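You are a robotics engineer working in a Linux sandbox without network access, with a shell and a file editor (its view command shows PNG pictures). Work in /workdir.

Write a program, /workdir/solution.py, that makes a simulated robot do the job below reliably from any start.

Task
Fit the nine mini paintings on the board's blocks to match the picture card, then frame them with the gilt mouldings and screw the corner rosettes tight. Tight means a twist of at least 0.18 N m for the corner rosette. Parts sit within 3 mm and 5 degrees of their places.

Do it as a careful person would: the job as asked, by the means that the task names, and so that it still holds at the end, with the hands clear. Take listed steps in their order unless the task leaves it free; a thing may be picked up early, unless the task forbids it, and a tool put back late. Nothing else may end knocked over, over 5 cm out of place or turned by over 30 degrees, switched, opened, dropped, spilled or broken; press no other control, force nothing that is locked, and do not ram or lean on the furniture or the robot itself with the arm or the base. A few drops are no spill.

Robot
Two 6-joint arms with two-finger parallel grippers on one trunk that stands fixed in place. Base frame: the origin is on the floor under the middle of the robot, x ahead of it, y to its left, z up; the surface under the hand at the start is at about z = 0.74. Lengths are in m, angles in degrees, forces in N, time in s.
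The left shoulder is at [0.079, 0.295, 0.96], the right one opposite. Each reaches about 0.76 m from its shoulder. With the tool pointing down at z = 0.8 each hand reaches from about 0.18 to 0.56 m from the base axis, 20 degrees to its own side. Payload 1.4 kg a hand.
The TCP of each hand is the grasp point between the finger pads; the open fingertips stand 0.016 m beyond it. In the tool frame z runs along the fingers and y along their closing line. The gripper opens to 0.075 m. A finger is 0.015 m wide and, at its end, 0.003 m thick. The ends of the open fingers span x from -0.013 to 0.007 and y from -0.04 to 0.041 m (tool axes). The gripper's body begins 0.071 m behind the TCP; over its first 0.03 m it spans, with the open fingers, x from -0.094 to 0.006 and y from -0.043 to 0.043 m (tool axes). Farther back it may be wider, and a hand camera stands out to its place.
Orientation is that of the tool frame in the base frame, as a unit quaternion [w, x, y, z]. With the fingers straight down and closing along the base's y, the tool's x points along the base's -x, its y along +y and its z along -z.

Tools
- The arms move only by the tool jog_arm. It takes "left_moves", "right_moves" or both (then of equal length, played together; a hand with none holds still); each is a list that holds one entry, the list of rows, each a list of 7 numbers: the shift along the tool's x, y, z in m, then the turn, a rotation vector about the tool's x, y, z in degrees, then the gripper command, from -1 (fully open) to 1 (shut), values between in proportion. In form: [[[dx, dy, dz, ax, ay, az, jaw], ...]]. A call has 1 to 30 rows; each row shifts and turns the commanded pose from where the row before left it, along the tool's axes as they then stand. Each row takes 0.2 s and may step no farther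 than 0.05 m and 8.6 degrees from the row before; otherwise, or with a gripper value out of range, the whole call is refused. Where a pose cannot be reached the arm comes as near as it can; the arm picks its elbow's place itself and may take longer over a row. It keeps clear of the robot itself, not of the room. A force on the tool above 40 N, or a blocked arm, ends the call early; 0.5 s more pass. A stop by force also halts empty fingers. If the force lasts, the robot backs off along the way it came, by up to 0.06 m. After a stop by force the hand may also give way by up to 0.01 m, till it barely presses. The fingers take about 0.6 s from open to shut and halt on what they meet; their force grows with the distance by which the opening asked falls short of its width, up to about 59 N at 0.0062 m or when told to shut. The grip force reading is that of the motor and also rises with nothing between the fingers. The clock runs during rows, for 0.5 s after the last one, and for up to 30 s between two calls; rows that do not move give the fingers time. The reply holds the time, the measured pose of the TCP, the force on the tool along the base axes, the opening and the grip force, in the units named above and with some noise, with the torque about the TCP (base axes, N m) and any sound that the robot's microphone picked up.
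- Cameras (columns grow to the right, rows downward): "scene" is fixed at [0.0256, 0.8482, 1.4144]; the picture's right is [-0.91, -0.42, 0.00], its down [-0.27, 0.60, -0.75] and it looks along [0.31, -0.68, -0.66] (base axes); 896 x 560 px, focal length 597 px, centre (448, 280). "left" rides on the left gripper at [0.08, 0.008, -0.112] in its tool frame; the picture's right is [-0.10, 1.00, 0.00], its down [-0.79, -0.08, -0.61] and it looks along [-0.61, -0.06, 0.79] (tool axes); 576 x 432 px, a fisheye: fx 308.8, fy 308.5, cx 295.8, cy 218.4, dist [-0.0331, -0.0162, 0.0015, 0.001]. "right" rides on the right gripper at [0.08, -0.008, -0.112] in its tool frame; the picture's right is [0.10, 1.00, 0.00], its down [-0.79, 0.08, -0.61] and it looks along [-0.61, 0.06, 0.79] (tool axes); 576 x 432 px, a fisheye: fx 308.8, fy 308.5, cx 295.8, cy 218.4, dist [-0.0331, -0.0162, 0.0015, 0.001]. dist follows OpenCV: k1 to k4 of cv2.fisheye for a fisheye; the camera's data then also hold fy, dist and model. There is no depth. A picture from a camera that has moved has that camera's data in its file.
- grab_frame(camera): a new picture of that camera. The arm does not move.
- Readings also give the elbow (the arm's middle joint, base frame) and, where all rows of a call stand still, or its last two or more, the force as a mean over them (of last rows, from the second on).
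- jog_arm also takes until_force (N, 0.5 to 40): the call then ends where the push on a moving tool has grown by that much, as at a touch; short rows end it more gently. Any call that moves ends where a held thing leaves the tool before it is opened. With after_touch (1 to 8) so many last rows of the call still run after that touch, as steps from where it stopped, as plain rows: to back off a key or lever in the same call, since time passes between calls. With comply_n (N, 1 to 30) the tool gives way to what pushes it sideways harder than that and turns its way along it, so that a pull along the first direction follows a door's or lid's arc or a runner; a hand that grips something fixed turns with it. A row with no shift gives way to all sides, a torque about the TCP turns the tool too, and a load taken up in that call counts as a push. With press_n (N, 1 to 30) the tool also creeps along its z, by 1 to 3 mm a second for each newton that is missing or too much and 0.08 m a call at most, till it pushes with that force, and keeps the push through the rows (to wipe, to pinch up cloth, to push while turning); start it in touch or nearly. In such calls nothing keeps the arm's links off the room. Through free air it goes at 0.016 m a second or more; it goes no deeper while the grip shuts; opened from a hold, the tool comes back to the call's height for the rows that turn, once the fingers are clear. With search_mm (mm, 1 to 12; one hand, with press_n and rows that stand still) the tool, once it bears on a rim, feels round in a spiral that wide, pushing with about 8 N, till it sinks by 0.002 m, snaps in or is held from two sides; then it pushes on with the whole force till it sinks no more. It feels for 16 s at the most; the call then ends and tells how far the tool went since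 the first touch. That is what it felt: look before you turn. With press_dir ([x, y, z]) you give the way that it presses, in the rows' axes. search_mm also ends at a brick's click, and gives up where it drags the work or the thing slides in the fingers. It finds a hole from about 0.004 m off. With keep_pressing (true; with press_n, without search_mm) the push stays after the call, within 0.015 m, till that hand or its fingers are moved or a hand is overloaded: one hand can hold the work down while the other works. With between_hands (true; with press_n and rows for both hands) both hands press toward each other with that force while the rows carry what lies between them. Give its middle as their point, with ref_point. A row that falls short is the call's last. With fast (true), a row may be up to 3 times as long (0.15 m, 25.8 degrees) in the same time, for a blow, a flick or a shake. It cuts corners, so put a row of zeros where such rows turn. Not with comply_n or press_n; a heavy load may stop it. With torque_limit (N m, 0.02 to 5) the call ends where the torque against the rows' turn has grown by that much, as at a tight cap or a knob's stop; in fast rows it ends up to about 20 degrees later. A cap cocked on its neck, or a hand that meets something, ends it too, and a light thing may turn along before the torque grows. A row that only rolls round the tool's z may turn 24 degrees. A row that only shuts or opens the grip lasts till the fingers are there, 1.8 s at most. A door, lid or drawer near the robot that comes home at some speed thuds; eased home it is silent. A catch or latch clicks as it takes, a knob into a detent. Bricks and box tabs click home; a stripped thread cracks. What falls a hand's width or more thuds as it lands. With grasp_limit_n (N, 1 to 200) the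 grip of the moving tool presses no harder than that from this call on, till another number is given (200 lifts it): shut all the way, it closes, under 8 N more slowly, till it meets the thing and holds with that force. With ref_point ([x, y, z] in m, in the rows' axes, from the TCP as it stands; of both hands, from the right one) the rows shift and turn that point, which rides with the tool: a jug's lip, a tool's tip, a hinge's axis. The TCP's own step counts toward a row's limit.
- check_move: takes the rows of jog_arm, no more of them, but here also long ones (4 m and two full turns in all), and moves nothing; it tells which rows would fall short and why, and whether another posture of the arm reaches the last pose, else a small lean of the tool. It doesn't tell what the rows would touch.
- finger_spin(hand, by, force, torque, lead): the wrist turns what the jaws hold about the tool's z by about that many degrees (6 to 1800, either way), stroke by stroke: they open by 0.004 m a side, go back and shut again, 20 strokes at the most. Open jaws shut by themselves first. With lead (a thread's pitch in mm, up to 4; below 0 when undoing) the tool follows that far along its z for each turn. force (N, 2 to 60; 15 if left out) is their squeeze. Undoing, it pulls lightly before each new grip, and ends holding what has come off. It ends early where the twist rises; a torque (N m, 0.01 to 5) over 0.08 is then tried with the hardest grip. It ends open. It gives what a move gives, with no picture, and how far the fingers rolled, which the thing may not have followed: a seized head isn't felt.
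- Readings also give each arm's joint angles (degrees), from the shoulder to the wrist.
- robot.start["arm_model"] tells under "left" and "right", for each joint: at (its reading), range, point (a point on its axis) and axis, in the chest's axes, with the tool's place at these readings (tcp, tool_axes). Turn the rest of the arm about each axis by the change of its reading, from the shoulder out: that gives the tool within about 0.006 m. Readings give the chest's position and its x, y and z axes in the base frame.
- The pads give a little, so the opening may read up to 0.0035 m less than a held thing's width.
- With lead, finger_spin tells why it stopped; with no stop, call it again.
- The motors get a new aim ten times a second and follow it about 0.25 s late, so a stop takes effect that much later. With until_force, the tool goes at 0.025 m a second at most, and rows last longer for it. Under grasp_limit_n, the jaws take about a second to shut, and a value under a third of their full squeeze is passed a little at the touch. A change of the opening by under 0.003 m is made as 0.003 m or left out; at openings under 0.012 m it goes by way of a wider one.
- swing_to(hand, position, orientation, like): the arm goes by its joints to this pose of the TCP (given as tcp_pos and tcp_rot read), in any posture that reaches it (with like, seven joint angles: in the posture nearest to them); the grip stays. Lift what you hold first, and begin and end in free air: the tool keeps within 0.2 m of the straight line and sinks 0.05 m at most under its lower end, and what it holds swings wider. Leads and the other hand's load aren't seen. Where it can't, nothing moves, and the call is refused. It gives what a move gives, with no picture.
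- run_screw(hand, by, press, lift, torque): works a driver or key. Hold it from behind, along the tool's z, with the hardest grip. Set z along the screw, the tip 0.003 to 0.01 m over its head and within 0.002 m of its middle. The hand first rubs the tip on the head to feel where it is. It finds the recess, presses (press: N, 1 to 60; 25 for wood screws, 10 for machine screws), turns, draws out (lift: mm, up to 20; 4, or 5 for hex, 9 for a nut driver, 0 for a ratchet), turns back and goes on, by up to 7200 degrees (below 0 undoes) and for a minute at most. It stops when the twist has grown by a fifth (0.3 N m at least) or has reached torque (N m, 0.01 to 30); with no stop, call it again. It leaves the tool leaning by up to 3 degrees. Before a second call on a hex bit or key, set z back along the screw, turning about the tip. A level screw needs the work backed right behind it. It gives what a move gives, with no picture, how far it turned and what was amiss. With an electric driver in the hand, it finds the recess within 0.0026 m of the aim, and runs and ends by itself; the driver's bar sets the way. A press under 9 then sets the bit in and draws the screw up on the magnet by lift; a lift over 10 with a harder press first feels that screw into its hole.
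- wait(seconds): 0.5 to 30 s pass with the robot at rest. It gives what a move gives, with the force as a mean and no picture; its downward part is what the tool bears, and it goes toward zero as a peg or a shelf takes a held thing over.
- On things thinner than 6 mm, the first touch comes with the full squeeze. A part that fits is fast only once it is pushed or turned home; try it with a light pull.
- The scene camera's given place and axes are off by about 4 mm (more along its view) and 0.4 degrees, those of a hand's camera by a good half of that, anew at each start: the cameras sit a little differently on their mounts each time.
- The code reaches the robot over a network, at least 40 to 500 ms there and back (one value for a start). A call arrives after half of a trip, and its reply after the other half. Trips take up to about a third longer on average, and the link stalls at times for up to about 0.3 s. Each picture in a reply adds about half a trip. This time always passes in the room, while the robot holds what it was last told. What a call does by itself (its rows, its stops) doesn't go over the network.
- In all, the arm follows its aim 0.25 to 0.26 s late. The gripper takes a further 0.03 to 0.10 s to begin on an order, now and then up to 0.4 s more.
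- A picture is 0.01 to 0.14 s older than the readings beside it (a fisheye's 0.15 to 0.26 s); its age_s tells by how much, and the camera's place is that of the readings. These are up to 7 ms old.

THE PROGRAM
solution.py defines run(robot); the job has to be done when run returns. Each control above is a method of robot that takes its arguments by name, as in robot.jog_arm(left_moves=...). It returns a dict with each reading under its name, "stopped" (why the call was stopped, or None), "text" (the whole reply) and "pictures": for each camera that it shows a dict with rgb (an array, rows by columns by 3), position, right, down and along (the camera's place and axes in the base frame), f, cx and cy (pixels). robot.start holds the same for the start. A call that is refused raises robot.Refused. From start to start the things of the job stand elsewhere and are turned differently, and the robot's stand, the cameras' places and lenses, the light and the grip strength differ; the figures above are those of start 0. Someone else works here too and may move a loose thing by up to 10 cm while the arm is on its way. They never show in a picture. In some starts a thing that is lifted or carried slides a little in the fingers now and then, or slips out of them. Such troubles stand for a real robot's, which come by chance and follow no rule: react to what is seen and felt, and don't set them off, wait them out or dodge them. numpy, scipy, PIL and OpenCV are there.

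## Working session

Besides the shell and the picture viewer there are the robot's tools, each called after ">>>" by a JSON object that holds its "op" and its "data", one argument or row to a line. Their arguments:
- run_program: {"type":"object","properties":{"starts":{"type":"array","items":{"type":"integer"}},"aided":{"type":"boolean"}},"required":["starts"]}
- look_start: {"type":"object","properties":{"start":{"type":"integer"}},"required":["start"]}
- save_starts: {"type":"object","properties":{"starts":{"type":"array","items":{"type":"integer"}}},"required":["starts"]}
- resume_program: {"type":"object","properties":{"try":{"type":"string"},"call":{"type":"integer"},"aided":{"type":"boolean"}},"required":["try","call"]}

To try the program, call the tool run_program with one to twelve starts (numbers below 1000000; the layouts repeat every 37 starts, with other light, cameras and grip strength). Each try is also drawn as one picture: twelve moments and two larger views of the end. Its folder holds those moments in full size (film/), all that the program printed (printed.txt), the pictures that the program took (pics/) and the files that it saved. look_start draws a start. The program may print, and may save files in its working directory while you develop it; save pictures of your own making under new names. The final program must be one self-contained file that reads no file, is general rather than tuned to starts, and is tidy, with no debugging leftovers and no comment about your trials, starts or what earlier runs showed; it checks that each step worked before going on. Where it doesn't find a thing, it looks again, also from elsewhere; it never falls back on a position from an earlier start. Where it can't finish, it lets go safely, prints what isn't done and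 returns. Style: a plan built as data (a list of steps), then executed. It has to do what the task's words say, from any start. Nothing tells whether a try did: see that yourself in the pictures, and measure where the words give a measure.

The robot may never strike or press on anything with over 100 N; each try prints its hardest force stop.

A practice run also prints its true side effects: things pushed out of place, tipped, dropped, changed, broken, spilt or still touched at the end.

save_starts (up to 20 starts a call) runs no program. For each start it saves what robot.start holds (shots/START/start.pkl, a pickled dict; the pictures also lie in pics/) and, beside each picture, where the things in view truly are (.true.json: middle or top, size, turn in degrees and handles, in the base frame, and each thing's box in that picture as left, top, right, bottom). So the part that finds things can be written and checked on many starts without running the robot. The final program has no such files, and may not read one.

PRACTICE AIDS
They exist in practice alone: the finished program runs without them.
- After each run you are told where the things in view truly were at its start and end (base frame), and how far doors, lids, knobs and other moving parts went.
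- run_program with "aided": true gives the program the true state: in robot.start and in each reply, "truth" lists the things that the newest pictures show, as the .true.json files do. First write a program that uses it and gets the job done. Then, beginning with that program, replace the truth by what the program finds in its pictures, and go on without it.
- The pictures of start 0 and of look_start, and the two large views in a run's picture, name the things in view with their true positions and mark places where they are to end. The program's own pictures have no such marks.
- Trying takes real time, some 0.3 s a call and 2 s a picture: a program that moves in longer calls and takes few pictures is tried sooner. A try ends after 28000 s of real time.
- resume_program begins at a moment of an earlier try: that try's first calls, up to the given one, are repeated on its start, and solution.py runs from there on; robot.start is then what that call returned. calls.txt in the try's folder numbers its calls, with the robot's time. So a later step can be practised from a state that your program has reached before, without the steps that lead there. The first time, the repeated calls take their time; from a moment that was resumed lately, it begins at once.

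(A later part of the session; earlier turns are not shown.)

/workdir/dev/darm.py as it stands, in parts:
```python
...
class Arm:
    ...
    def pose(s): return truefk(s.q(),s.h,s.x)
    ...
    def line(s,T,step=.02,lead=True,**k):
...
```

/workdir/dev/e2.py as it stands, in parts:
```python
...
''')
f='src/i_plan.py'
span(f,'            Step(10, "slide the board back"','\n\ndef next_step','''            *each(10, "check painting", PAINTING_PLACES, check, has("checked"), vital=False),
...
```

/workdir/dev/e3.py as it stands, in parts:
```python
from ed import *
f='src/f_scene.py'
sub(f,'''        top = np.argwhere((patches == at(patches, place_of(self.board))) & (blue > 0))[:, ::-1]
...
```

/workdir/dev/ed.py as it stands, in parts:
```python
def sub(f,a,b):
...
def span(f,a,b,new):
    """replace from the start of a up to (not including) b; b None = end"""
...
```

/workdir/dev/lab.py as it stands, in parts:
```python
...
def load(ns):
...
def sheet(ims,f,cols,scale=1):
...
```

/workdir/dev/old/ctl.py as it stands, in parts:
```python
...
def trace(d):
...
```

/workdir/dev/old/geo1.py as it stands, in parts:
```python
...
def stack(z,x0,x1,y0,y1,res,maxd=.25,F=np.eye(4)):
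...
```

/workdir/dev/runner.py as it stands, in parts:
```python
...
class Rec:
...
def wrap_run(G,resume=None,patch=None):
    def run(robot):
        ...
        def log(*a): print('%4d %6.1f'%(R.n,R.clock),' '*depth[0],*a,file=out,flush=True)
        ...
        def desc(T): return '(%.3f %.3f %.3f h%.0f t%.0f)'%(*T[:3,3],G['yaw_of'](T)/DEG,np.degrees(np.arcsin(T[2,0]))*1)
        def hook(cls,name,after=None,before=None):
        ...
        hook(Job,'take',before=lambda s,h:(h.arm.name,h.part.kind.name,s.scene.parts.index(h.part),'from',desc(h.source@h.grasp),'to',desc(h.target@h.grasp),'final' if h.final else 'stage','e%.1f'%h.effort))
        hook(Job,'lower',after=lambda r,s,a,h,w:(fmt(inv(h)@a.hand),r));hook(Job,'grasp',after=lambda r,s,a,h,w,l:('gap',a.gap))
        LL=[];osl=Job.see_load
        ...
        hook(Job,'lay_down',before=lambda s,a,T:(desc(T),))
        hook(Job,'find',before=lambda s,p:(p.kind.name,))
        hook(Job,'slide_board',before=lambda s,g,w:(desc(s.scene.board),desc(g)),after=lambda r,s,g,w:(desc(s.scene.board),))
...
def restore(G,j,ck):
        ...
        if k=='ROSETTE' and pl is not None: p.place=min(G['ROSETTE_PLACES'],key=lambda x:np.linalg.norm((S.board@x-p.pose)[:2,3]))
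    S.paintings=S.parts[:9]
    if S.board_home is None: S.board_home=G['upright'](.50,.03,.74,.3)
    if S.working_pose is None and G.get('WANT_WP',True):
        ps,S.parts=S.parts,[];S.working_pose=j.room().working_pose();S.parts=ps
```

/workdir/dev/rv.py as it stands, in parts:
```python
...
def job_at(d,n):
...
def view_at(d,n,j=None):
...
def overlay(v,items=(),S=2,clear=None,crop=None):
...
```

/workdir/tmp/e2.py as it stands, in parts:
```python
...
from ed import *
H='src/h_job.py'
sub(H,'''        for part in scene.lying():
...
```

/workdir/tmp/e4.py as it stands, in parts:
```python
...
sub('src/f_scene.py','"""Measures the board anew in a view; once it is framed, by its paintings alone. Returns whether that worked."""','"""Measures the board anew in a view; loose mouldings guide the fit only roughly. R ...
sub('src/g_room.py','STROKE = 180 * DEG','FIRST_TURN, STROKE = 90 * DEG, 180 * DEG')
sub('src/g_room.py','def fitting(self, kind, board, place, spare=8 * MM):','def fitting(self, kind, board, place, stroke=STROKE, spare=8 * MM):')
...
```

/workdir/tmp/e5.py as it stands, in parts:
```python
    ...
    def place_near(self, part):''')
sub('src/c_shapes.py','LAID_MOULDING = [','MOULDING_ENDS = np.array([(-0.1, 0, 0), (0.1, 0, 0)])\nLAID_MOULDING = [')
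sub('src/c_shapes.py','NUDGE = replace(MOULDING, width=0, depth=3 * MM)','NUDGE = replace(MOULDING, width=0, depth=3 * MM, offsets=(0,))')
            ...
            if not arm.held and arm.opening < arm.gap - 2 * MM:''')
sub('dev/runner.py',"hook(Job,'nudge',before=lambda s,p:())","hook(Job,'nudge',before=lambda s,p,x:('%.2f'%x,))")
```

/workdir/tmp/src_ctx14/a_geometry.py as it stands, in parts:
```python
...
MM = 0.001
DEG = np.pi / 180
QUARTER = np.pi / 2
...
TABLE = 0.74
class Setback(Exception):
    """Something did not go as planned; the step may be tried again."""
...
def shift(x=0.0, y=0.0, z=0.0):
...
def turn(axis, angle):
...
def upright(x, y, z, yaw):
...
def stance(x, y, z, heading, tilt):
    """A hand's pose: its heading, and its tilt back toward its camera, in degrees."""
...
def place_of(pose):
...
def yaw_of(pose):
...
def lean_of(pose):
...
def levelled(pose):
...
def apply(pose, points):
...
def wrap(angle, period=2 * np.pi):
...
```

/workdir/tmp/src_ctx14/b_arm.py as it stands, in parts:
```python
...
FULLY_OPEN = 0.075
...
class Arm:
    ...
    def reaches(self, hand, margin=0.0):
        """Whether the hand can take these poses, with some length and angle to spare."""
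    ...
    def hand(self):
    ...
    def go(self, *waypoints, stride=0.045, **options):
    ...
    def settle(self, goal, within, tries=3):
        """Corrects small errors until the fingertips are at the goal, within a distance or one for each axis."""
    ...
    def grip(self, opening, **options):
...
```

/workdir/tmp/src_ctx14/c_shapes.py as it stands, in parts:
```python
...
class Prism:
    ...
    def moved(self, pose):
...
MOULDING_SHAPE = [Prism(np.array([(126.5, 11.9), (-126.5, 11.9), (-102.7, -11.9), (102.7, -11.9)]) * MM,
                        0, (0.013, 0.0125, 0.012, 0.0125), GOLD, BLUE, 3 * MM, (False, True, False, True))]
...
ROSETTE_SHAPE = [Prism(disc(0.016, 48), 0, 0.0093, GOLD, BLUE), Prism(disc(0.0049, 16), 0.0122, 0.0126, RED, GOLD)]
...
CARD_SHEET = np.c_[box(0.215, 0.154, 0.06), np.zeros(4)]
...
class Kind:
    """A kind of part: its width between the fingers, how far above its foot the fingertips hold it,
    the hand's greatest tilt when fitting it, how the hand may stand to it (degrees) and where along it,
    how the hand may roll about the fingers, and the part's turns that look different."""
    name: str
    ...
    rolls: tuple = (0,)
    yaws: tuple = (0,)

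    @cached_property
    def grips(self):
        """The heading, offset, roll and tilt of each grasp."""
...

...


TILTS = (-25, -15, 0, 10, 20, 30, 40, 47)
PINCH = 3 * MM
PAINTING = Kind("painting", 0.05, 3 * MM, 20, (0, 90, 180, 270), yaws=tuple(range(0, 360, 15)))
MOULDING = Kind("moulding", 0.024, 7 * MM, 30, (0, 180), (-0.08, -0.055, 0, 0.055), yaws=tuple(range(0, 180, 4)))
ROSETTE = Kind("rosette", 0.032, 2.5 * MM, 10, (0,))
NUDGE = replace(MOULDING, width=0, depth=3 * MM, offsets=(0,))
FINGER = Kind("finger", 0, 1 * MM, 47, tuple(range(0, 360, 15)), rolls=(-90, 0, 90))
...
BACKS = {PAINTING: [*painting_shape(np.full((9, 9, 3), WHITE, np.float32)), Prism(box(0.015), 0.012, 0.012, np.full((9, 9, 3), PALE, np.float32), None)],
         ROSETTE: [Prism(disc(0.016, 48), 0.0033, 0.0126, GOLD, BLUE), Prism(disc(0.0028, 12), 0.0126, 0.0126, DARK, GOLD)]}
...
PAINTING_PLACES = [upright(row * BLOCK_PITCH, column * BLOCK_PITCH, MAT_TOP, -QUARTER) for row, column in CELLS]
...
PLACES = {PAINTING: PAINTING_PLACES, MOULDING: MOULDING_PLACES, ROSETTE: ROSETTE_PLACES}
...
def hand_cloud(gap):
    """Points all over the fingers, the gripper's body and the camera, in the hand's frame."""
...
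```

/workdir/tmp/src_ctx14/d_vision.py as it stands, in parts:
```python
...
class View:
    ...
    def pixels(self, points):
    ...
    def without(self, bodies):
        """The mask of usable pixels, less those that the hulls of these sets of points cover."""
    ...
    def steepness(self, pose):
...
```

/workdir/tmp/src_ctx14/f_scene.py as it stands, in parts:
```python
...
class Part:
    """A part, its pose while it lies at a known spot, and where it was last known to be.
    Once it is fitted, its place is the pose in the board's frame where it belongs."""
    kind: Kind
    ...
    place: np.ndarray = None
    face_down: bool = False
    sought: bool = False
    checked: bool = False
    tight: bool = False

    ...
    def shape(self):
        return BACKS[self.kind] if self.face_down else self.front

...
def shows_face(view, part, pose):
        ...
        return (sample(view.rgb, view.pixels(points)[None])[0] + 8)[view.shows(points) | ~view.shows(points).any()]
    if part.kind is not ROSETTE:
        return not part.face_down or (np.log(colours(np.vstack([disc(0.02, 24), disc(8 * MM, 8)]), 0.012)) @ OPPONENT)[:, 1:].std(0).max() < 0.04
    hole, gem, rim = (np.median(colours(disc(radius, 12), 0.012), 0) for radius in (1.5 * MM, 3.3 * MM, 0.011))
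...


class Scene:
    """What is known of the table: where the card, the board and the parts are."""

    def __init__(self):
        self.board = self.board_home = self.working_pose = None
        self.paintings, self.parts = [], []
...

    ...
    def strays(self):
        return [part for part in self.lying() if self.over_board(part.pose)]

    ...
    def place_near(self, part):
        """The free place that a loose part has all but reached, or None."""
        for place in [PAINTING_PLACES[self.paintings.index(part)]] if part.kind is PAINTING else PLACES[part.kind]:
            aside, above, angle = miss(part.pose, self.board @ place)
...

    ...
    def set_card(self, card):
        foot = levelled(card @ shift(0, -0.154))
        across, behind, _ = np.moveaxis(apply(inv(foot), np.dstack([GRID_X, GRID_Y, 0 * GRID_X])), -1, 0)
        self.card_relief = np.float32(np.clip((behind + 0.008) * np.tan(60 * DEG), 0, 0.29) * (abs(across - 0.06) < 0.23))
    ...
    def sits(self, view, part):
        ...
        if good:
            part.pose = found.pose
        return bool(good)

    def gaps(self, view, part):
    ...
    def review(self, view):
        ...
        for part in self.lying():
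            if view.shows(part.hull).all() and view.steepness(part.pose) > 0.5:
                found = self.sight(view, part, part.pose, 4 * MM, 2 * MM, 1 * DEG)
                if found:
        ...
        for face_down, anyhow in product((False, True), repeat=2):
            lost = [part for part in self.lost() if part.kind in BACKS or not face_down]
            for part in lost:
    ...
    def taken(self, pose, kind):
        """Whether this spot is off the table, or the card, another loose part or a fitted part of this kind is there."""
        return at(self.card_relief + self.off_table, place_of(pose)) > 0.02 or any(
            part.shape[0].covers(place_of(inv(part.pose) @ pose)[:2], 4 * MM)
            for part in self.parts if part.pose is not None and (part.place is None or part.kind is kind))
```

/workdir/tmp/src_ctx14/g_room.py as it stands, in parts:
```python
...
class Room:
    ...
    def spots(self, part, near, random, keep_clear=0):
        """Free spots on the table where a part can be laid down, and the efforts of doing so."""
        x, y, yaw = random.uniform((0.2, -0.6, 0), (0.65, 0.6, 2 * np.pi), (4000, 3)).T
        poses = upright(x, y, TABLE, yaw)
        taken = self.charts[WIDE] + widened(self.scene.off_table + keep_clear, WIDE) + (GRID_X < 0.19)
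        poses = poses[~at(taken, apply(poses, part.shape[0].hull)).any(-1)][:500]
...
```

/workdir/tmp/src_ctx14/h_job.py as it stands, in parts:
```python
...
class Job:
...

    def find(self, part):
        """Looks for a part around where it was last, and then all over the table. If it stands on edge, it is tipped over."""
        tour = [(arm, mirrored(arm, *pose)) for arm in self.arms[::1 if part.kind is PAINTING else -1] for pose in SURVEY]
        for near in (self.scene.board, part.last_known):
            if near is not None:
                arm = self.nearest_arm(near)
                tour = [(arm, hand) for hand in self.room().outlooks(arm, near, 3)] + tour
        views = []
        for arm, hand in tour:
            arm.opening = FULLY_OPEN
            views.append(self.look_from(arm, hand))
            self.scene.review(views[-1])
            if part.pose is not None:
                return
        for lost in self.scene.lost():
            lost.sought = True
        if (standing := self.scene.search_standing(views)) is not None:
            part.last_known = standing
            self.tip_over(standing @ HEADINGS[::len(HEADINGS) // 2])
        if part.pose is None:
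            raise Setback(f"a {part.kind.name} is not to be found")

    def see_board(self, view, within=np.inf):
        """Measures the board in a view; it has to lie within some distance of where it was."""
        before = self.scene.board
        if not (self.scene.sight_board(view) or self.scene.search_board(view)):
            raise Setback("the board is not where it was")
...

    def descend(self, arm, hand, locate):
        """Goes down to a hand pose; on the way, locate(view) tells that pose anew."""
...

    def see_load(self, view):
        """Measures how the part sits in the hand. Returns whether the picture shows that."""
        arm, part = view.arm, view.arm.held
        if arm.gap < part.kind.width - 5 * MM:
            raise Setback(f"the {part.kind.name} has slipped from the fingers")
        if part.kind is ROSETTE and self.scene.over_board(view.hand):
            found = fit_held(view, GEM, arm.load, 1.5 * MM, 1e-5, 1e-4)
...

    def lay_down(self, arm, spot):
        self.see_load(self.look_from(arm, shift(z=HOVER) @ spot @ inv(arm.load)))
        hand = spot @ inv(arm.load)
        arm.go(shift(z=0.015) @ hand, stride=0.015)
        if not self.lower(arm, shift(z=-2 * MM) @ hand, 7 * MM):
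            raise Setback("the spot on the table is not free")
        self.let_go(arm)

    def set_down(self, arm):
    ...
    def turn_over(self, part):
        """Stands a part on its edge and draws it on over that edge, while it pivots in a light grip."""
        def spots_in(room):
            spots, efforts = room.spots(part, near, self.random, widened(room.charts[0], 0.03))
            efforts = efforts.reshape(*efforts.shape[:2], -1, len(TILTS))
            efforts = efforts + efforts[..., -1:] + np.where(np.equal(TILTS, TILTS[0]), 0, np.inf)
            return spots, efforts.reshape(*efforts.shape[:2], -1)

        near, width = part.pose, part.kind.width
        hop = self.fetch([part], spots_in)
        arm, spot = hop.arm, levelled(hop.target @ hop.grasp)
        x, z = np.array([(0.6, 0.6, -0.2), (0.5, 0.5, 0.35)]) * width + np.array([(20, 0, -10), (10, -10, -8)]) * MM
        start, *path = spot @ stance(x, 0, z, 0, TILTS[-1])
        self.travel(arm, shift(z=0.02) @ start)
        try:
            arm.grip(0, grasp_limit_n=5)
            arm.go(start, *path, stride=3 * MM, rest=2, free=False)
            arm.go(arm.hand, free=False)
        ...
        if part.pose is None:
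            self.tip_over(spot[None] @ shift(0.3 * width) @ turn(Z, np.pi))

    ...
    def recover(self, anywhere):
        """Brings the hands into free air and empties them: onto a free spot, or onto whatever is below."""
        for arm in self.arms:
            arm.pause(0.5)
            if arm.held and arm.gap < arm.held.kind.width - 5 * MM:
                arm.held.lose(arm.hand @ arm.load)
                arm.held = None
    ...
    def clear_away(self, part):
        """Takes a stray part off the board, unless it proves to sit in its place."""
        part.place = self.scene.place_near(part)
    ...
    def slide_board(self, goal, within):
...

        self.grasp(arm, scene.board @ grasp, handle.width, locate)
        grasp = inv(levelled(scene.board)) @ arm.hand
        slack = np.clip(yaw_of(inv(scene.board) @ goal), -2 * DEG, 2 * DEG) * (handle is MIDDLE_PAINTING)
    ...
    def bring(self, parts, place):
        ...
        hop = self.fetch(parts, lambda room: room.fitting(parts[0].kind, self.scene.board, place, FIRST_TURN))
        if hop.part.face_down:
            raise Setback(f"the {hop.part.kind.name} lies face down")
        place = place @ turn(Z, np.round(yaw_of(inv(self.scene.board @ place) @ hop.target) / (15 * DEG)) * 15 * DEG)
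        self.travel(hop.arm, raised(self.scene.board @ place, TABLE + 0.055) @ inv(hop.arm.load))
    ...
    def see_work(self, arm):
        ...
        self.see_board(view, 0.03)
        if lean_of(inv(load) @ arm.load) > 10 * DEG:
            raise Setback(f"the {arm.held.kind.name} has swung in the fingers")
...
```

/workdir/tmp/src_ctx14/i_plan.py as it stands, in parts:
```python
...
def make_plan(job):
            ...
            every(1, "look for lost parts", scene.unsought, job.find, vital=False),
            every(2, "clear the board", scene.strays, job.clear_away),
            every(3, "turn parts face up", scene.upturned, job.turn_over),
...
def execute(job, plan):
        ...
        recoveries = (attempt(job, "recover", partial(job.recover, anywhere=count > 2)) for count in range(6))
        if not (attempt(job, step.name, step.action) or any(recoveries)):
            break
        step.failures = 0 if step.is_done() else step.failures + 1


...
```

View /workdir/tmp/a.png

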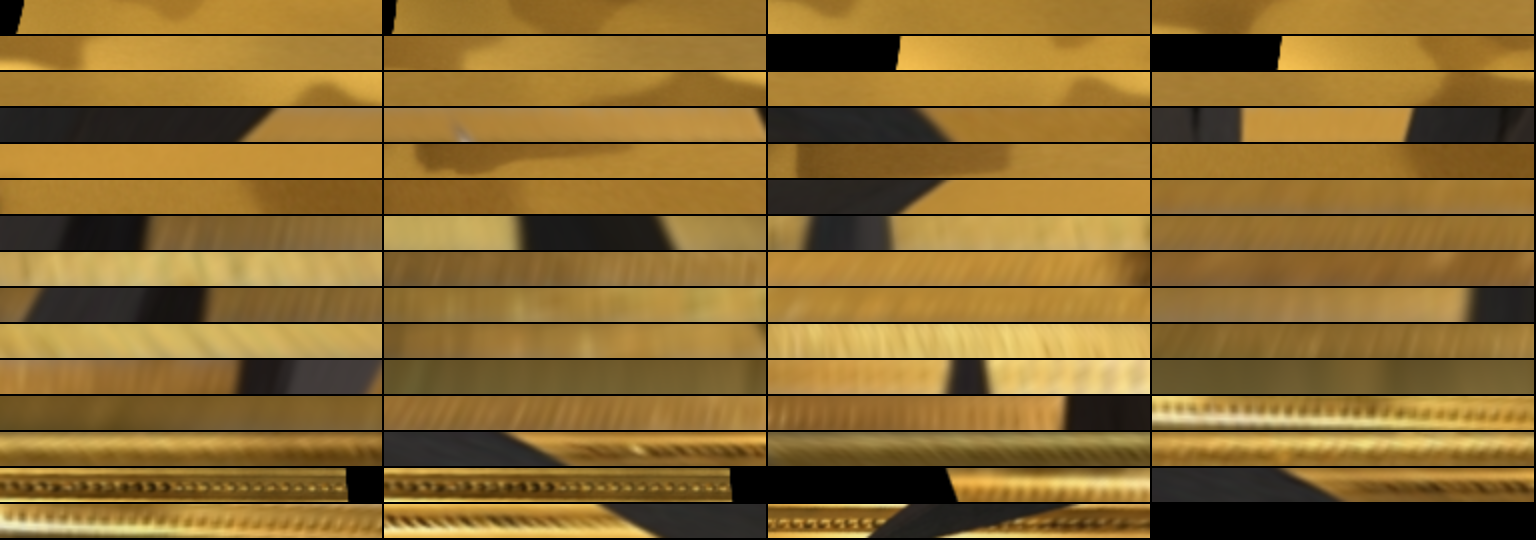

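```bash
cd /workdir/dev; cat > t_back.py <<'E'
import sys,os,glob
from rv import *
np.set_printoptions(precision=3)
EP=pickle.load(open('/workdir/tmp/ep.pkl','rb'))
def tex(v,T):
    rgb,ok=v.flatten(T@shift(z=.012),(.095,.0075),1*MM)
    cols=ok.min(0)>0
    if cols.sum()<30: return None
    L=np.log(rgb[:,cols].sum(-1)+24)
    hp=L-cv2.blur(L,(9,1));along=np.sqrt(np.median(hp**2,1)).max()
    hq=L-cv2.blur(L,(9,9))
    return along,np.median(L.std(0)),np.median(hq.std(0)),norm(place_of(v.camera)-place_of(T)),cols.sum(),cv2.resize(rgb,None,fx=2,fy=2)
down=[];up=[];ims=[]
for i in (14,15,16,17,18,19,34,35,36,37):
    e=EP[i];c=np.array(e['t']['centre'])
    for n in e['ns'][:10]:
        j,v=view_at(e['run'],n);S=j.scene
        for p in S.parts:
            if p.kind is MOULDING and p.pose is not None and norm((place_of(p.pose)-c)[:2])<.04:
                f=S.sight(v,p,p.pose,4*MM,2*MM,1*DEG)
                r=f and tex(v,f.pose)
                if r: down.append(r[:5]);ims.append(r[5])
print(np.percentile(down,[0,50,90,100],axis=0))
import re
for d in sorted(glob.glob('/workdir/runs/0[45]*'))[-60:-11]:
    run=os.path.basename(d)
    if not os.path.exists(d+'/views'): continue
    for l in open(d+'/trace.txt'):
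        if 'sight moulding OK' not in l: continue
        n=int(l.split()[0])
        try: j,v=view_at(run,n)
        except Exception: continue
        S=j.scene;ps=[p for p in S.lying() if p.kind is MOULDING and norm((place_of(p.pose)-place_of(v.hand))[:2])<.095]
        if len(ps)!=1 or v.hand[2,3]>TABLE+.07: continue
        p=ps[0];f=S.sight(v,p,p.pose,7*MM,3*MM,1*DEG);r=f and tex(v,f.pose)
        if r: up.append(r)
up.sort(key=lambda r:r[2]);U=np.array([r[:5] for r in up]);print(len(U));print(np.round(np.percentile(U,[0,1,5,50,100],axis=0),3));print(np.round(U[:6],3))
E
python t_back.py
```

```text
[[  0.002   0.004   0.003   0.145  49.   ]
 [  0.006   0.013   0.009   0.222 191.   ]
 [  0.007   0.024   0.013   0.41  191.   ]
 [  0.008   0.079   0.022   0.465 191.   ]]
404
[[  0.002   0.008   0.005   0.144  58.   ]
 [  0.004   0.016   0.007   0.145 112.06 ]
 [  0.074   0.094   0.09    0.164 126.   ]
 [  0.161   0.145   0.127   0.211 191.   ]
 [  0.3     0.368   0.282   0.237 191.   ]]
[[  0.002   0.015   0.005   0.207 191.   ]
 [  0.002   0.015   0.005   0.217 191.   ]
 [  0.004   0.013   0.005   0.219 191.   ]
 [  0.004   0.008   0.006   0.205 191.   ]
 [  0.004   0.01    0.007   0.203 191.   ]
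 [  0.004   0.033   0.007   0.221 191.   ]]
```

```bash
cd /workdir/dev; sed -i 's/        if r: up.append(r)/        if r: up.append(r)\n        if r and r[0]<.07: print(run,n,np.round(r[:5],3))/' t_back.py; python t_back.py | grep start
```

```text
041_start17 414 [  0.059   0.125   0.116   0.211 191.   ]
041_start19 643 [  0.004   0.033   0.007   0.221 191.   ]
041_start19 646 [  0.004   0.029   0.008   0.202 179.   ]
041_start19 702 [  0.004   0.013   0.005   0.219 191.   ]
041_start19 705 [  0.004   0.01    0.007   0.203 191.   ]
041_start19 747 [  0.004   0.051   0.017   0.226 191.   ]
041_start19 750 [  0.004   0.008   0.006   0.205 191.   ]
045_start28 704 [  0.003   0.017   0.007   0.18  168.   ]
045_start28 707 [  0.004   0.02    0.01    0.165 178.   ]
045_start28 721 [  0.002   0.015   0.005   0.217 191.   ]
045_start28 726 [  0.002   0.015   0.005   0.207 191.   ]
045_start29 542 [  0.051   0.119   0.122   0.207 191.   ]
048_start54 442 [  0.07    0.113   0.107   0.215 191.   ]
048_start54 666 [  0.043   0.203   0.153   0.215 191.   ]
049_start3712 654 [  0.056   0.14    0.124   0.226 191.   ]
049_start3712 657 [  0.023   0.148   0.131   0.211 191.   ]
050_start3708 528 [  0.066   0.114   0.101   0.208 191.   ]
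050_start3708 603 [  0.068   0.119   0.103   0.21  191.   ]
050_start3722 809 [  0.066   0.106   0.105   0.211 191.   ]
```

```bash
cd /workdir; cat dev/ed.py; cat > tmp/e1.py <<'E'
import sys;sys.path.insert(0,'/workdir/dev')
from ed import *
# ---- shapes
f='src/c_shapes.py'
sub(f,'''    how the hand may roll about the fingers, and the part's turns that look different."""''','''    how the hand may roll about the fingers, the part's turns that look different, and the way (x, z) along
    which the fingertips draw it over its edge."""''')
sub(f,'''    yaws: tuple = (0,)

    @cached''','''    yaws: tuple = (0,)
    flip: object = None

    @cached''')
sub(f,'''PAINTING = Kind("painting", 0.05, 3 * MM, 20, (0, 90, 180, 270), yaws=tuple(range(0, 360, 15)))
MOULDING = Kind("moulding", 0.024, 7 * MM, 30, (0, 180), (-0.08, -0.055, 0, 0.055), yaws=tuple(range(0, 180, 4)))
ROSETTE = Kind("rosette", 0.032, 2.5 * MM, 10, (0,))
''','''THINNEST = 7 * MM  # fingers that close farther hold nothing
PAINTING = Kind("painting", 0.05, 3 * MM, 20, (0, 90, 180, 270), yaws=tuple(range(0, 360, 15)),
                flip=np.array([(50, 35), (30, 15), (-20, 9.5)]) * MM)
MOULDING = Kind("moulding", 0.024, 7 * MM, 30, (0, 180), (-0.08, -0.055, 0, 0.055, 0.08), yaws=tuple(range(0, 180, 4)),
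                flip=[(0.126 + 0.2 * np.cos(angle), 0.2 * np.sin(angle)) for angle in np.arange(72, 178, 15) * DEG])
ROSETTE = Kind("rosette", 0.032, 2.5 * MM, 10, (0,), flip=np.array([(39, 26), (19, 6), (-16, 3)]) * MM)
''')
# ---- scene
f='src/f_scene.py'
sub(f,'''    Once it is fitted, its place is the pose in the board's frame where it belongs."""''','''    Once it is fitted, its place is the pose in the board's frame where it belongs. One that lies or is held askew
    has a pose as if it were flat."""''')
sub(f,'''    face_down: bool = False
''','''    face_down: bool = False
    askew: bool = False
''')
sub(f,"return BACKS[self.kind] if self.face_down else self.front","return BACKS.get(self.kind, self.front) if self.face_down else self.front")
sub(f,'''    if part.kind is not ROSETTE:
        return not part.face_down or (''','''    if part.kind is not ROSETTE:
        return part.shape is part.front or (''')
sub(f,'''class Scene:
''','''def is_plain(view, pose):
    """Whether a close view shows a moulding's plain back rather than its beads."""
    rgb, usable = view.flatten(pose @ shift(z=0.012), (0.095, 0.0075), 1 * MM)
    shown, shade = usable.min(0) > 0, np.log(rgb.sum(-1) + 24)
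    return shown.sum() > 30 and np.median((shade - cv2.blur(shade, (9, 9))).std(0)[shown]) < 0.045


def gilt_in(view):
    """A picture of how far each pixel has the colour of gilt, from -1 to 1."""
    red, green, blue = np.moveaxis(np.log(view.rgb + 8), -1, 0)
    return np.clip(np.minimum(green - blue - 0.58, 0.22 - abs(red - green - 0.32)) / 0.08, -1, 1)


class Scene:
''')
sub(f,"self.board = self.board_home = self.working_pose = None","self.card = self.board = self.board_home = self.working_pose = None")
sub(f,"return [part for part in self.lying() if self.over_board(part.pose)]","return [part for part in self.lying() if part.askew or self.over_board(part.pose)]")
span(f,"        for place in [PAINTING_PLACES[self.paintings.index(part)]]","        return None\n\n    def doubt_all",'''        period = np.pi if part.kind is MOULDING else 2 * np.pi
        for place in [PAINTING_PLACES[self.paintings.index(part)]] if part.kind is PAINTING else PLACES[part.kind]:
            aside, above, _ = miss(part.pose, self.board @ place)
            aligned = part.kind is ROSETTE or abs(wrap(yaw_of(inv(self.board @ place) @ part.pose), period)) < 6 * DEG
            if not self.part_at(place) and aside < 0.014 and above < 3.5 * MM and aligned:
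                return place
''')
sub(f,'''        foot = levelled(card @ shift(0, -0.154))
''','''        self.card, foot = card, levelled(card @ shift(0, -0.154))
''')
sub(f,'''                            part.pose = found.pose
                            self.refine(views, part, height, lean)
''','''                            part.pose, part.askew = found.pose, False
                            self.refine(views, part, height, lean)

    def search_askew(self, sightings, part, random):
        """Searches around its last place for a gilt part that lies anyhow: for the pose in which it covers gilt, other than that
        of known things, in all of some views. Each view comes with the board's pose in it, which brings the views into line."""
        known = [apply(self.card, CARD_SHEET)] + [other.hull for other in self.parts if other.pose is not None and other.kind is not PAINTING]
        frames = [(view, board @ inv(self.board)) for view, board in sightings]
        charts = [cv2.GaussianBlur(gilt_in(view) * view.without([apply(frame, hull) for hull in known]), (0, 0), 1) for view, frame in frames]
        relief, middle = self.relief() + self.off_table, shift(z=-6.5 * MM)
        body = (apply(middle, part.front[0].hull) * (0.9, 0.8, 0.7))[::3]

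        def gilt(steps, points):
            x, y, z, yaw, pitch, roll = steps.T
            points = apply(upright(x, y, z, yaw) @ turn(Y, pitch) @ turn(X, roll), points)
            buried = points[..., Z] < TABLE + at(relief, points) - 3 * MM
            return np.array([sample(chart, view.pixels(apply(frame, points))) - buried for chart, (view, frame) in zip(charts, frames)]).mean(2)

        steps = random.uniform((-0.2, -0.2, 0.006, 0, 0, 0), (0.2, 0.2, 0.045, np.pi, 0, 2 * np.pi), (30000, 6))
        steps, points = steps + (*place_of(part.last_known)[:2], TABLE, 0, 0, 0), np.outer(np.linspace(-0.9, 0.9, 7), body.max(0) * (1, 0, 0))
        for scale in (1, 1, 0.7, 0.5, 0.35, 0.25, 0.15, 0):
            best, points = steps[np.argsort(-gilt(steps, points).sum(0))[:40]], body
            steps = np.vstack([best, best.repeat(25, 0) + scale * random.normal(size=(1000, 6)) * (8 * MM, 8 * MM, 4 * MM, 3 * DEG, 3 * DEG, 30 * DEG)])
        shares = gilt(best[:1], body)
        self.last_shares = shares[:, 0]
        if (shares > 0.4).sum() >= 3 + 2 * (shares < -0.1).sum():
            x, y, z, yaw, pitch, _ = best[0]
            part.pose, part.askew = upright(x, y, z, yaw) @ turn(Y, pitch) @ middle, True
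''')
sub(f,'''            if view.shows(part.hull).all() and view.steepness(part.pose) > 0.5:
                found''','''            if not part.askew and view.shows(part.hull).all() and view.steepness(part.pose) > 0.5:
                found''')
sub(f,"lost = [part for part in self.lost() if part.kind in BACKS or not face_down]","lost = [part for part in self.lost() if part.kind is not MOULDING or not (face_down or anyhow)]")
sub(f,'''the card, another loose part or a fitted part of this kind is there."""''','''the card or another loose part is there, or a rosette's own like."""''')
sub(f,"(part.place is None or part.kind is kind))","(part.place is None or part.kind is kind is ROSETTE))")
# ---- room
f='src/g_room.py'
sub(f,'''        """Free spots on the table where a part can be laid down, and the efforts of doing so."""
''','''        """Free spots on the table where a part can be laid down, or has room to fall over, and the efforts of laying it there."""
        keep_clear = keep_clear + widened(self.charts[0], 0.03 * (part.askew or part.face_down))
''')
# ---- job
f='src/h_job.py'
span(f,"    def find(self, part):","    def see_board(",'''    def find(self, part):
        """Looks for a part around where it was last, and then all over the table. If it stands on edge, it is tipped over."""
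        scene, sightings = self.scene, []
        spots = [(self.nearest_arm(spot), spot) for spot in (part.last_known, scene.board) if spot is not None]
        near = [(arm, hand) for arm, spot in spots for hand in self.random.permutation(self.room().viewpoints(arm, spot))[:4]]
        for tour in (near, [(arm, mirrored(arm, *pose)) for arm in self.arms[::1 if part.kind is PAINTING else -1] for pose in SURVEY]):
            for arm, hand in tour:
                arm.opening = FULLY_OPEN
                view = self.look_from(arm, hand)
                scene.review(view)
                sightings.append((view, scene.board))
                if part.pose is not None:
                    return
            if part.kind is not PAINTING and part.last_known is not None:
                scene.search_askew(sightings, part, self.random)
                if part.pose is not None:
                    return
        for lost in scene.lost():
            lost.sought = lost.sought or lost is part or lost.last_known is None
        if (standing := scene.search_standing([view for view, _ in sightings])) is not None:
            part.last_known = standing
            self.tip_over(standing @ HEADINGS[::len(HEADINGS) // 2])
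        if part.pose is None:
            raise Setback(f"a {part.kind.name} is not to be found")

''')
span(f,"    def descend(self, arm, hand, locate):","    def see_load(",'''    def descend(self, arm, hand, locate, short=0.0):
        """Goes down to a hand pose, or stays where the fingers come to rest not too far short of it.
        On the way, locate(view) tells that pose anew."""
        hand = locate(self.look_from(arm, shift(z=HOVER) @ hand))
        arm.go(shift(z=0.02) @ hand, stride=0.015)
        arm.settle(shift(z=0.02) @ hand, 1.5 * MM)
        hand = locate(self.look(arm))
        arm.settle(shift(z=0.02) @ hand, 1.5 * MM)
        if self.lower(arm, hand, (4 + 2 * min(self.doubt, 1)) * MM):
            arm.settle(hand, 1.2 * MM)
        elif miss(arm.hand, hand)[1] < short:
            arm.go(arm.hand, free=False)
        else:
            raise Setback("the fingers met something")

    def grasp(self, arm, hand, width, locate, short=0.0):
        """Closes the fingers on something. Returns whether it has the width that it should have."""
        arm.opening = width + 0.014
        self.descend(arm, hand, locate, short)
        arm.grip(0)
        if not THINNEST < arm.gap < width + 5 * MM:
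            raise Setback("the fingers did not close on the part")
        return abs(arm.gap - width + 1 * MM) < 2.5 * MM

    def see_part(self, view, part):
        """Measures a loose part anew, and searches the view for it if it has been moved.
        One that does not look right time and again counts as askew."""
        guess, face_down = part.pose, part.face_down
        flat = guess[2, 3] < TABLE + 6 * MM and lean_of(guess) < 3 * DEG
        found = not part.askew and self.scene.sight(view, part, levelled(guess) if flat else guess, 7 * MM, 3 * MM, (1 if flat else 3) * DEG)
        if found:
            part.pose = levelled(found.pose) if flat else found.pose
            part.face_down = is_plain(view, part.pose) if part.kind is MOULDING else face_down
        elif part.askew or self.random.random() < self.doubt - 0.5 < 2:
            part.askew = True
            self.scene.sight_board(view)
        else:
            part.lose()
            self.scene.review(view)
        if part.pose is not None and part.kind is ROSETTE:
            part.pose = part.pose @ turn(Z, yaw_of(guess) - yaw_of(part.pose))
        if part.pose is None or miss(part.pose, guess)[0] > 0.02 or miss(part.pose, guess)[2] > 12 * DEG:
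            raise Setback(f"the {part.kind.name} is not where it was")
        if part.face_down != face_down:
            raise Setback(f"the {part.kind.name} lies the other way up")

    def take(self, hop):
        """Grasps a part and lifts it; among others on the board, its upper edge will do.
        A rosette that lies face down is pinched high, so that it can pivot."""
        arm, part, width = hop.arm, hop.part, hop.part.kind.width
        grasp = shift(z=5 * MM * (part.face_down and part.kind is ROSETTE)) @ hop.grasp

        def locate(view):
            self.see_part(view, part)
            hand, room = part.pose @ grasp, self.room(part)
            if not arm.reaches(hand, -3 * MM):
                raise Setback(f"the {part.kind.name} lies out of this grasp's reach")
            arm.opening = width + next((play for play in (0.014, 0.009)
                                        if part.askew or not room.meets(apply(hand, hand_cloud(width + play + 2 * MM)), 0)), 0.006)
            return hand

        part.pose = part.pose @ turn(Z, yaw_of(hop.source) - yaw_of(part.pose))
        part.askew |= not self.grasp(arm, hop.source @ grasp, width, locate, 9 * MM * (part in self.scene.strays()))
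        arm.held, arm.load = part, inv(arm.hand) @ part.pose
        part.lose()
        arm.go(shift(z=HOVER) @ arm.hand, stride=0.015, rest=2)
        self.see_load(self.look(arm))

''')
sub(f,'''        if arm.gap < part.kind.width - 5 * MM:
            raise Setback(f"the {part.kind.name} has slipped from the fingers")
''','''        if arm.gap < THINNEST:
            raise Setback(f"the {part.kind.name} has slipped from the fingers")
        part.askew |= arm.gap < part.kind.width - 5 * MM
''')
sub(f,'''        hand = spot @ inv(arm.load)
        arm.go(shift(z=0.015) @ hand, stride=0.015)
        if not self.lower(arm, shift(z=-2 * MM) @ hand, 7 * MM):
            raise Setback("the spot on the table is not free")
        self.let_go(arm)
''','''        hand, on_edge = spot @ inv(arm.load), arm.gap < arm.held.kind.width - 5 * MM
        arm.go(shift(z=0.015) @ hand, stride=0.015)
        if arm.held.askew:
            self.set_down(arm)
            if on_edge:
                self.tip_over(upright(*place_of(spot), yaw_of(hand) + np.array([-QUARTER, QUARTER])))
        elif self.lower(arm, shift(z=-2 * MM) @ hand, 7 * MM):
            self.let_go(arm)
        else:
            raise Setback("the spot on the table is not free")
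''')
sub(f,'''    def lay_down(self, arm, spot):
''','''    def lay_down(self, arm, spot):
        """Lays the held part on a spot of the table. If the fingers hold it on edge, it is then tipped over."""
''')
span(f,"        def spots_in(room):\n            spots, efforts = room.spots(part, near, self.random, widened","        try:\n            arm.grip(0, grasp_limit_n=5)",'''        def spots_in(room):
            spots, efforts = room.spots(part, near, self.random)
            hands = spots[:, None, None] @ turn(Z, heading[suitable, None] * DEG) @ flip[[0, -1]]
            efforts[..., suitable] = np.stack([room.hand_efforts(arm, hands, hand_cloud(FULLY_OPEN)).sum(-1) for arm in self.arms], 1)
            return spots, np.where(suitable, efforts + norm(place_of(spots) - place_of(near), axis=1)[:, None, None], np.inf)

        near, (heading, offset, _, tilt) = part.pose, part.kind.grips
        suitable = (offset == offset.max()) & (tilt == TILTS[0])
        flip = np.array([stance(x, 0, z, 0, TILTS[-1]) for x, z in part.kind.flip])
        hop = self.fetch([part], spots_in)
        arm, spot = hop.arm, hop.target @ turn(Z, yaw_of(hop.grasp))
        start, *path = spot @ flip
        self.travel(arm, shift(z=0.02) @ start)
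''')
sub(f,"shift(0.3 * width)","shift(0.3 * part.kind.width)")
sub(f,'''            if arm.held and arm.gap < arm.held.kind.width - 5 * MM:
                arm.held.lose''','''            if arm.held and arm.gap < THINNEST:
                arm.held.lose''')
sub(f,'''        """Brings the hands into free air and empties them: onto a free spot, or onto whatever is below."""
''','''        """Brings the hands into free air and empties them: onto a free spot, or onto whatever is below."""
        for part in self.scene.lying():
            if part.askew:
                part.lose()
''')
sub(f,'''        self.grasp(arm, scene.board @ grasp, handle.width, locate)
''','''        if not self.grasp(arm, scene.board @ grasp, handle.width, locate):
            raise Setback("the fingers did not close on the board")
''')
sub(f,'''        if hop.part.face_down:
            raise Setback(f"the {hop.part.kind.name} lies face down")
''','''        if hop.part.face_down or hop.part.askew:
            raise Setback(f"the {hop.part.kind.name} is not held face up")
''')
sub(f,'''        if lean_of(inv(load) @ arm.load) > 10 * DEG:''','''        if arm.held.askew or lean_of(inv(load) @ arm.load) > 10 * DEG:''')
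sub(f,'''"""Takes a stray part off the board, unless it proves to sit in its place."""''','''"""Lays a stray part flat on the table, unless it proves to sit in its place."""''')
f='src/i_plan.py'
sub(f,'''        if not (attempt(job, step.name, step.action) or any(recoveries)):
            break
        step.failures = 0 if step.is_done() else step.failures + 1
''','''        went_through = attempt(job, step.name, step.action)
        if not (went_through or any(recoveries)):
            break
        step.failures = 0 if went_through and step.is_done() else step.failures + 1
''')
sub(f,'"clear the board"','"pick up stray parts"')
E
python tmp/e1.py && python -c "
import sys;sys.path.insert(0,'dev')
from lab import *
load({})"
```

```text
def sub(f,a,b):
    f='/workdir/'+f;s=open(f).read();assert s.count(a)==1,(f,s.count(a),a);open(f,'w').write(s.replace(a,b))
def span(f,a,b,new):
    """replace from the start of a up to (not including) b; b None = end"""
    f='/workdir/'+f;s=open(f).read();assert s.count(a)==1,(f,s.count(a),a);i=s.index(a);j=len(s) if b is None else s.index(b,i+1);open(f,'w').write(s[:i]+new+s[j:])
```

```bash
cd /workdir; cat > tmp/e2.py <<'E'
import sys;sys.path.insert(0,'/workdir/dev')
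from ed import *
f='src/h_job.py'
sub(f,"elif part.askew or self.random.random() < self.doubt - 0.5 < 2:","elif part.askew or self.doubt >= 1 and self.random.random() < 0.5:")
sub(f,'''        part.askew |= not self.grasp(arm, hop.source @ grasp, width, locate, 9 * MM * (part in self.scene.strays()))
''','''        if not self.grasp(arm, hop.source @ grasp, width, locate, 9 * MM * (part in self.scene.strays())):
            part.askew = True
''')
f='src/f_scene.py'
sub(f,"part.pose, part.askew = upright(x, y, z, yaw) @ turn(Y, pitch) @ middle, True","part.pose, part.askew, part.face_down = upright(x, y, z, yaw) @ turn(Y, pitch) @ middle, True, False")
f='src/g_room.py'
sub(f,"taken = self.charts[WIDE] + widened(self.scene.off_table + keep_clear, WIDE) + (GRID_X < 0.19)","taken = widened(self.scene.off_table + keep_clear, WIDE) + (GRID_X < 0.19)")
f='dev/runner.py'
sub(f,"after=lambda r,s,a,h,w,l:('gap',a.gap))","after=lambda r,s,a,*k:('gap',a.gap,r))")
sub(f,"        hook(Job,'find',before=lambda s,p:(p.kind.name,))","        hook(Job,'find',before=lambda s,p:(p.kind.name,s.scene.parts.index(p)),after=lambda r,s,p:(desc(p.pose),'lean%.0f'%(G['lean_of'](p.pose)/DEG),'askew'*p.askew,'down'*p.face_down))\n        hook(Scene,'search_askew',after=lambda r,s,v,p,g:(p.pose is not None,))")
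sub(f,"    S.paintings=S.parts[:9]\n","""    S.paintings=S.parts[:9]
    if S.card is None:
        m=(S.card_relief>.03)&(S.card_relief<.25);x,y,h=G['GRID_X'][m],G['GRID_Y'][m],S.card_relief[m];k=np.linalg.lstsq(np.c_[x,y,0*x+1],h,rcond=None)[0];g=k[:2]/np.linalg.norm(k[:2]);c=np.array([x.mean(),y.mean()]);c=c-g*(h.mean()/np.linalg.norm(k[:2])-.008)
        S.card=G['upright'](*c,.74,np.arctan2(g[1],g[0])-np.pi/2)@G['shift'](-.06)@G['CARD_STAND']
""")
E
python tmp/e2.py; cd dev; cat > t_gilt.py <<'E'
"""t_gilt.py eps K [show]"""
import sys,os
from rv import *
EP=pickle.load(open('/workdir/tmp/ep.pkl','rb'))
K=int(sys.argv[2]);ims=[]
for i in ([int(x) for x in sys.argv[1].split(',')] if sys.argv[1]!='all' else [i for i,e in enumerate(EP) if e['kind']!='painting' and len(e['ns'])>=5 and e['t']['centre'][2]>.7]):
    e=EP[i];seen=[];c=np.array(e['t']['centre']);kind=MOULDING if e['kind']=='moulding' else ROSETTE;j=job_at(e['run'],e['ns'][0]);S=j.scene
    for n in e['ns'][:K]:
        j,v=view_at(e['run'],n,j)
        for p in S.parts:
            if p.kind is kind and p.pose is not None and p.place is None and (norm((place_of(p.pose)-c)[:2])<.05 or S.over_board(p.pose)): p.lose()
        if v.shows(place_of(S.board)[None]).all() and v.steepness(S.board)>.5: S.sight_board(v,6*MM)
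        seen.append((v,S.board))
    p=Part(kind,MOULDING_SHAPE if kind is MOULDING else ROSETTE_SHAPE);p.last_known=shift(*c+(.04,-.03,0));t0=time.time()
    S.search_askew(seen,p,np.random.default_rng(0));sh=np.round(S.last_shares,1)
    if p.pose is None: print(i,'tilt',e['t']['tilt'],'NONE',sh);continue
    T=p.pose@shift(z=.0065);b=np.array(e['b']['centre']);best=None
    for f in EP:
        if f['run']==e['run'] and f['kind']==e['kind'] and f['ns'][0]<=e['ns'][K-1 if K<=len(e['ns']) else -1] and f['ns'][-1]>=e['ns'][0]:
            d=(place_of(T)-place_of(S.board))-(np.array(f['t']['centre'])-(b[0],b[1],.74));d=turn(Z,-f['t']['yaw']*DEG)[:3,:3]@d
            if best is None or norm(d)<norm(best[0]): best=d,f
    d,f=best;print(i,'tilt',f['t']['tilt'],'d',np.round(d/MM).astype(int),'dyaw %.0f lean %.0f'%(wrap(yaw_of(T)-f['t']['yaw']*DEG,np.pi)/DEG,lean_of(T)/DEG),sh,'%.1fs'%(time.time()-t0))
    if len(sys.argv)>3:
        for v,board in seen: ims.append(overlay(v,[(p.shape,board@inv(S.board)@p.pose)],.8))
if ims: sheet(ims,'/workdir/tmp/a.png',4)
E
python t_gilt.py all 8 | cut -c1-120
```

```text
3 tilt 9 d [5 1 0] dyaw -0 lean 2 [0.7 0.8 1.  0.9 0.8 0.8 0.7 0.1] 0.4s
5 tilt 7 d [-2  0 12] dyaw 1 lean 14 [ 0.   1.  -0.   1.   0.2  1.   1.   0.3] 0.4s
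6 tilt 7 d [-9 -1  9] dyaw 1 lean 7 [0.6 0.3 0.6 0.6 0.2 0.7 0. ] 0.4s
7 tilt 6 d [ 4  0 -2] dyaw 0 lean 3 [0.9 0.8 0.9 0.8 0.8 0.1 0.4 0. ] 0.4s
8 tilt 108 d [25  1  1] dyaw 1 lean 1 [0.8 0.8 0.9 0.5 0.7 0.6 0.9 0.7] 0.4s
9 tilt 108 d [24  1  2] dyaw 1 lean 1 [0.8 0.8 0.9 0.4 0.7 0.6 1.  0.7] 0.4s
21 tilt 179 NONE [ 0.5  0.9  0.4  0.9  0.8 -0.1 -0.5  0. ]
28 tilt 35 d [-4  0  1] dyaw 1 lean 3 [0.7 0.8 0.9 0.7 0.7 0.  0.  0.5] 0.4s
29 tilt 0 d [-6 -1  2] dyaw 0 lean 1 [0.7 0.7 0.8 0.7 0.6 0.4 0.9 0.7] 0.4s
30 tilt 90 d [-2 -5  3] dyaw 1 lean 1 [ 0.2  0.5 -0.   0.6  0.4  0.7  0.6  0.9] 0.4s
31 tilt 90 NONE [-0.4  0.   0.  -0.2 -0.   0.8  0.   0.4]
32 tilt 11 d [3 1 1] dyaw -1 lean 10 [0.7 0.1 0.4 0.8 0.6 0.5 0.6 0.8] 0.4s
33 tilt 16 d [ 1  0 -1] dyaw 1 lean 11 [0.6 0.5 0.7 0.6 0.6 0.9 0.6 0.9] 0.4s
34 tilt 180 NONE [ 0.   0.7  0.6  0.   0.   0.9  0.9 -0.6]
36 tilt 180 NONE [0. 0. 0. 0. 0. 0.]
37 tilt 180 NONE [0. 0. 0. 0. 0. 0. 0. 0.]
39 tilt 32 d [ 1 -3  0] dyaw 0 lean 2 [0.7 0.9 0.9 0.7 0.7 0.5 0.  0. ] 0.4s
40 tilt 9 d [ 2 -1  0] dyaw 1 lean 3 [0.8 0.2 0.8 0.4 0.9 0.9 0.7 0.7] 0.4s
41 tilt 9 d [ 2 -1  1] dyaw 0 lean 3 [0.8 0.2 0.8 0.4 0.9 0.9 0.7 0.7] 0.5s
43 tilt 59 d [-54 -37 -17] dyaw 7 lean 4 [0.4 0.4 0.8 0.4 0.8] 0.3s
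45 tilt 6 d [ 5 -4  2] dyaw 2 lean 2 [1.  1.  1.  0.9 1.  0.  0.  0. ] 0.4s
46 tilt 6 d [ 7 -5  2] dyaw 2 lean 0 [1.  1.  1.  0.9 1.  0.  0.  0. ] 0.4s
47 tilt 16 d [-5 -1  0] dyaw 1 lean 6 [0.  0.  0.7 0.9 0.6 0.7 0.9 0.7] 0.4s
48 tilt 16 d [-9 -2  2] dyaw 1 lean 5 [0.7 0.9 0.6 0.7 0.9 0.7 0.  0. ] 0.4s
49 tilt 16 d [-6 -1 -1] dyaw 2 lean 7 [0.7 0.9 0.6 0.7 0.9 0.7 0.  0. ] 0.4s
50 tilt 6 d [ 5  0 -1] dyaw -0 lean 5 [0.5 0.9 0.9 0.8 0.8 0.9 0.9 0.9] 0.4s
51 tilt 6 d [-7  0 -1] dyaw 0 lean 6 [0.5 0.9 0.9 0.8 0.8 0.9 0.9 0.9] 0.4s
52 tilt 6 d [-8  0  0] dyaw -1 lean 5 [0.6 0.9 0.8 0.8 0.8 0.9 0.9 1. ] 0.4s
61 tilt 28 d [2 0 0] dyaw 0 lean 2 [0.7 0.9 0.9 0.8 0.7 0.2 1.  0.9] 0.4s
62 tilt 10 d [ 7  1 -1] dyaw -0 lean 8 [0.8 0.7 0.7 0.6 0.6 0.4 0.  0. ] 0.4s
63 tilt 8 d [3 1 2] dyaw 0 lean 7 [0.1 0.8 1.  0.8 0.9 0.5 0.1 0.7] 0.4s
64 tilt 8 d [-1  1  2] dyaw 1 lean 7 [0.1 0.8 0.9 0.7 1.  0.5 0.2 0.8] 0.4s
65 tilt 15 d [30 -2  3] dyaw -4 lean 4 [0.7 0.8 0.2 0.7 0.4 0.9 0.4 0.8] 0.4s
66 tilt 90 d [-3 -1  0] dyaw -1 lean 1 [0.2 0.8 0.7 0.4 0.8 0.7 0.4 0.8] 0.4s
70 tilt 81 d [-9 -2 -3] dyaw -0 lean 1 [0.8 0.7 0.8 0.8 0.8 0.8 0.5 0.6] 0.4s
71 tilt 81 d [ 0 -2  0] dyaw -1 lean 1 [ 0.4  0.6  0.4  0.6  0.  -0.   0.6  0.3] 0.4s
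72 tilt 90 d [1 0 1] dyaw 1 lean 1 [0.4 0.5 0.6 0.  0.  0.4 0.  0.5] 0.4s
74 tilt 104 d [ 78  -6 -19] dyaw 32 lean 0 [0.8 0.8 0.8 0.8 0.7 0.9 0.6 0.9] 0.4s
75 tilt 100 d [ 9  0 -2] dyaw 0 lean 3 [0.9 0.5 0.3 0.8 0.9 0.6 0.6 0.9] 0.4s
77 tilt 8 d [-5 -2 -2] dyaw 1 lean 5 [0.9 0.9 1.  0.7 0.6] 0.3s
78 tilt 8 d [-5  2 -3] dyaw 1 lean 3 [0.7 0.9 0.7 0.7 0.7 0.7 0.  0. ] 0.4s
79 tilt 8 d [1 0 0] dyaw -0 lean 4 [0.7 0.9 0.7 0.6 0.7 0.7 0.  0. ] 0.4s
82 tilt 9 d [-17  -1   1] dyaw -0 lean 4 [0.1 0.  0.  0.  0.9 0.7 0.5 0.9] 0.4s
83 tilt 21 d [-3 -3  2] dyaw 0 lean 11 [0.  0.  0.  0.  0.6 0.5 0.2 0.6] 0.3s
84 tilt 0 d [ 0  0 -3] dyaw 48 lean 5 [0.  0.6 0.6 1.  1. ] 0.2s
```

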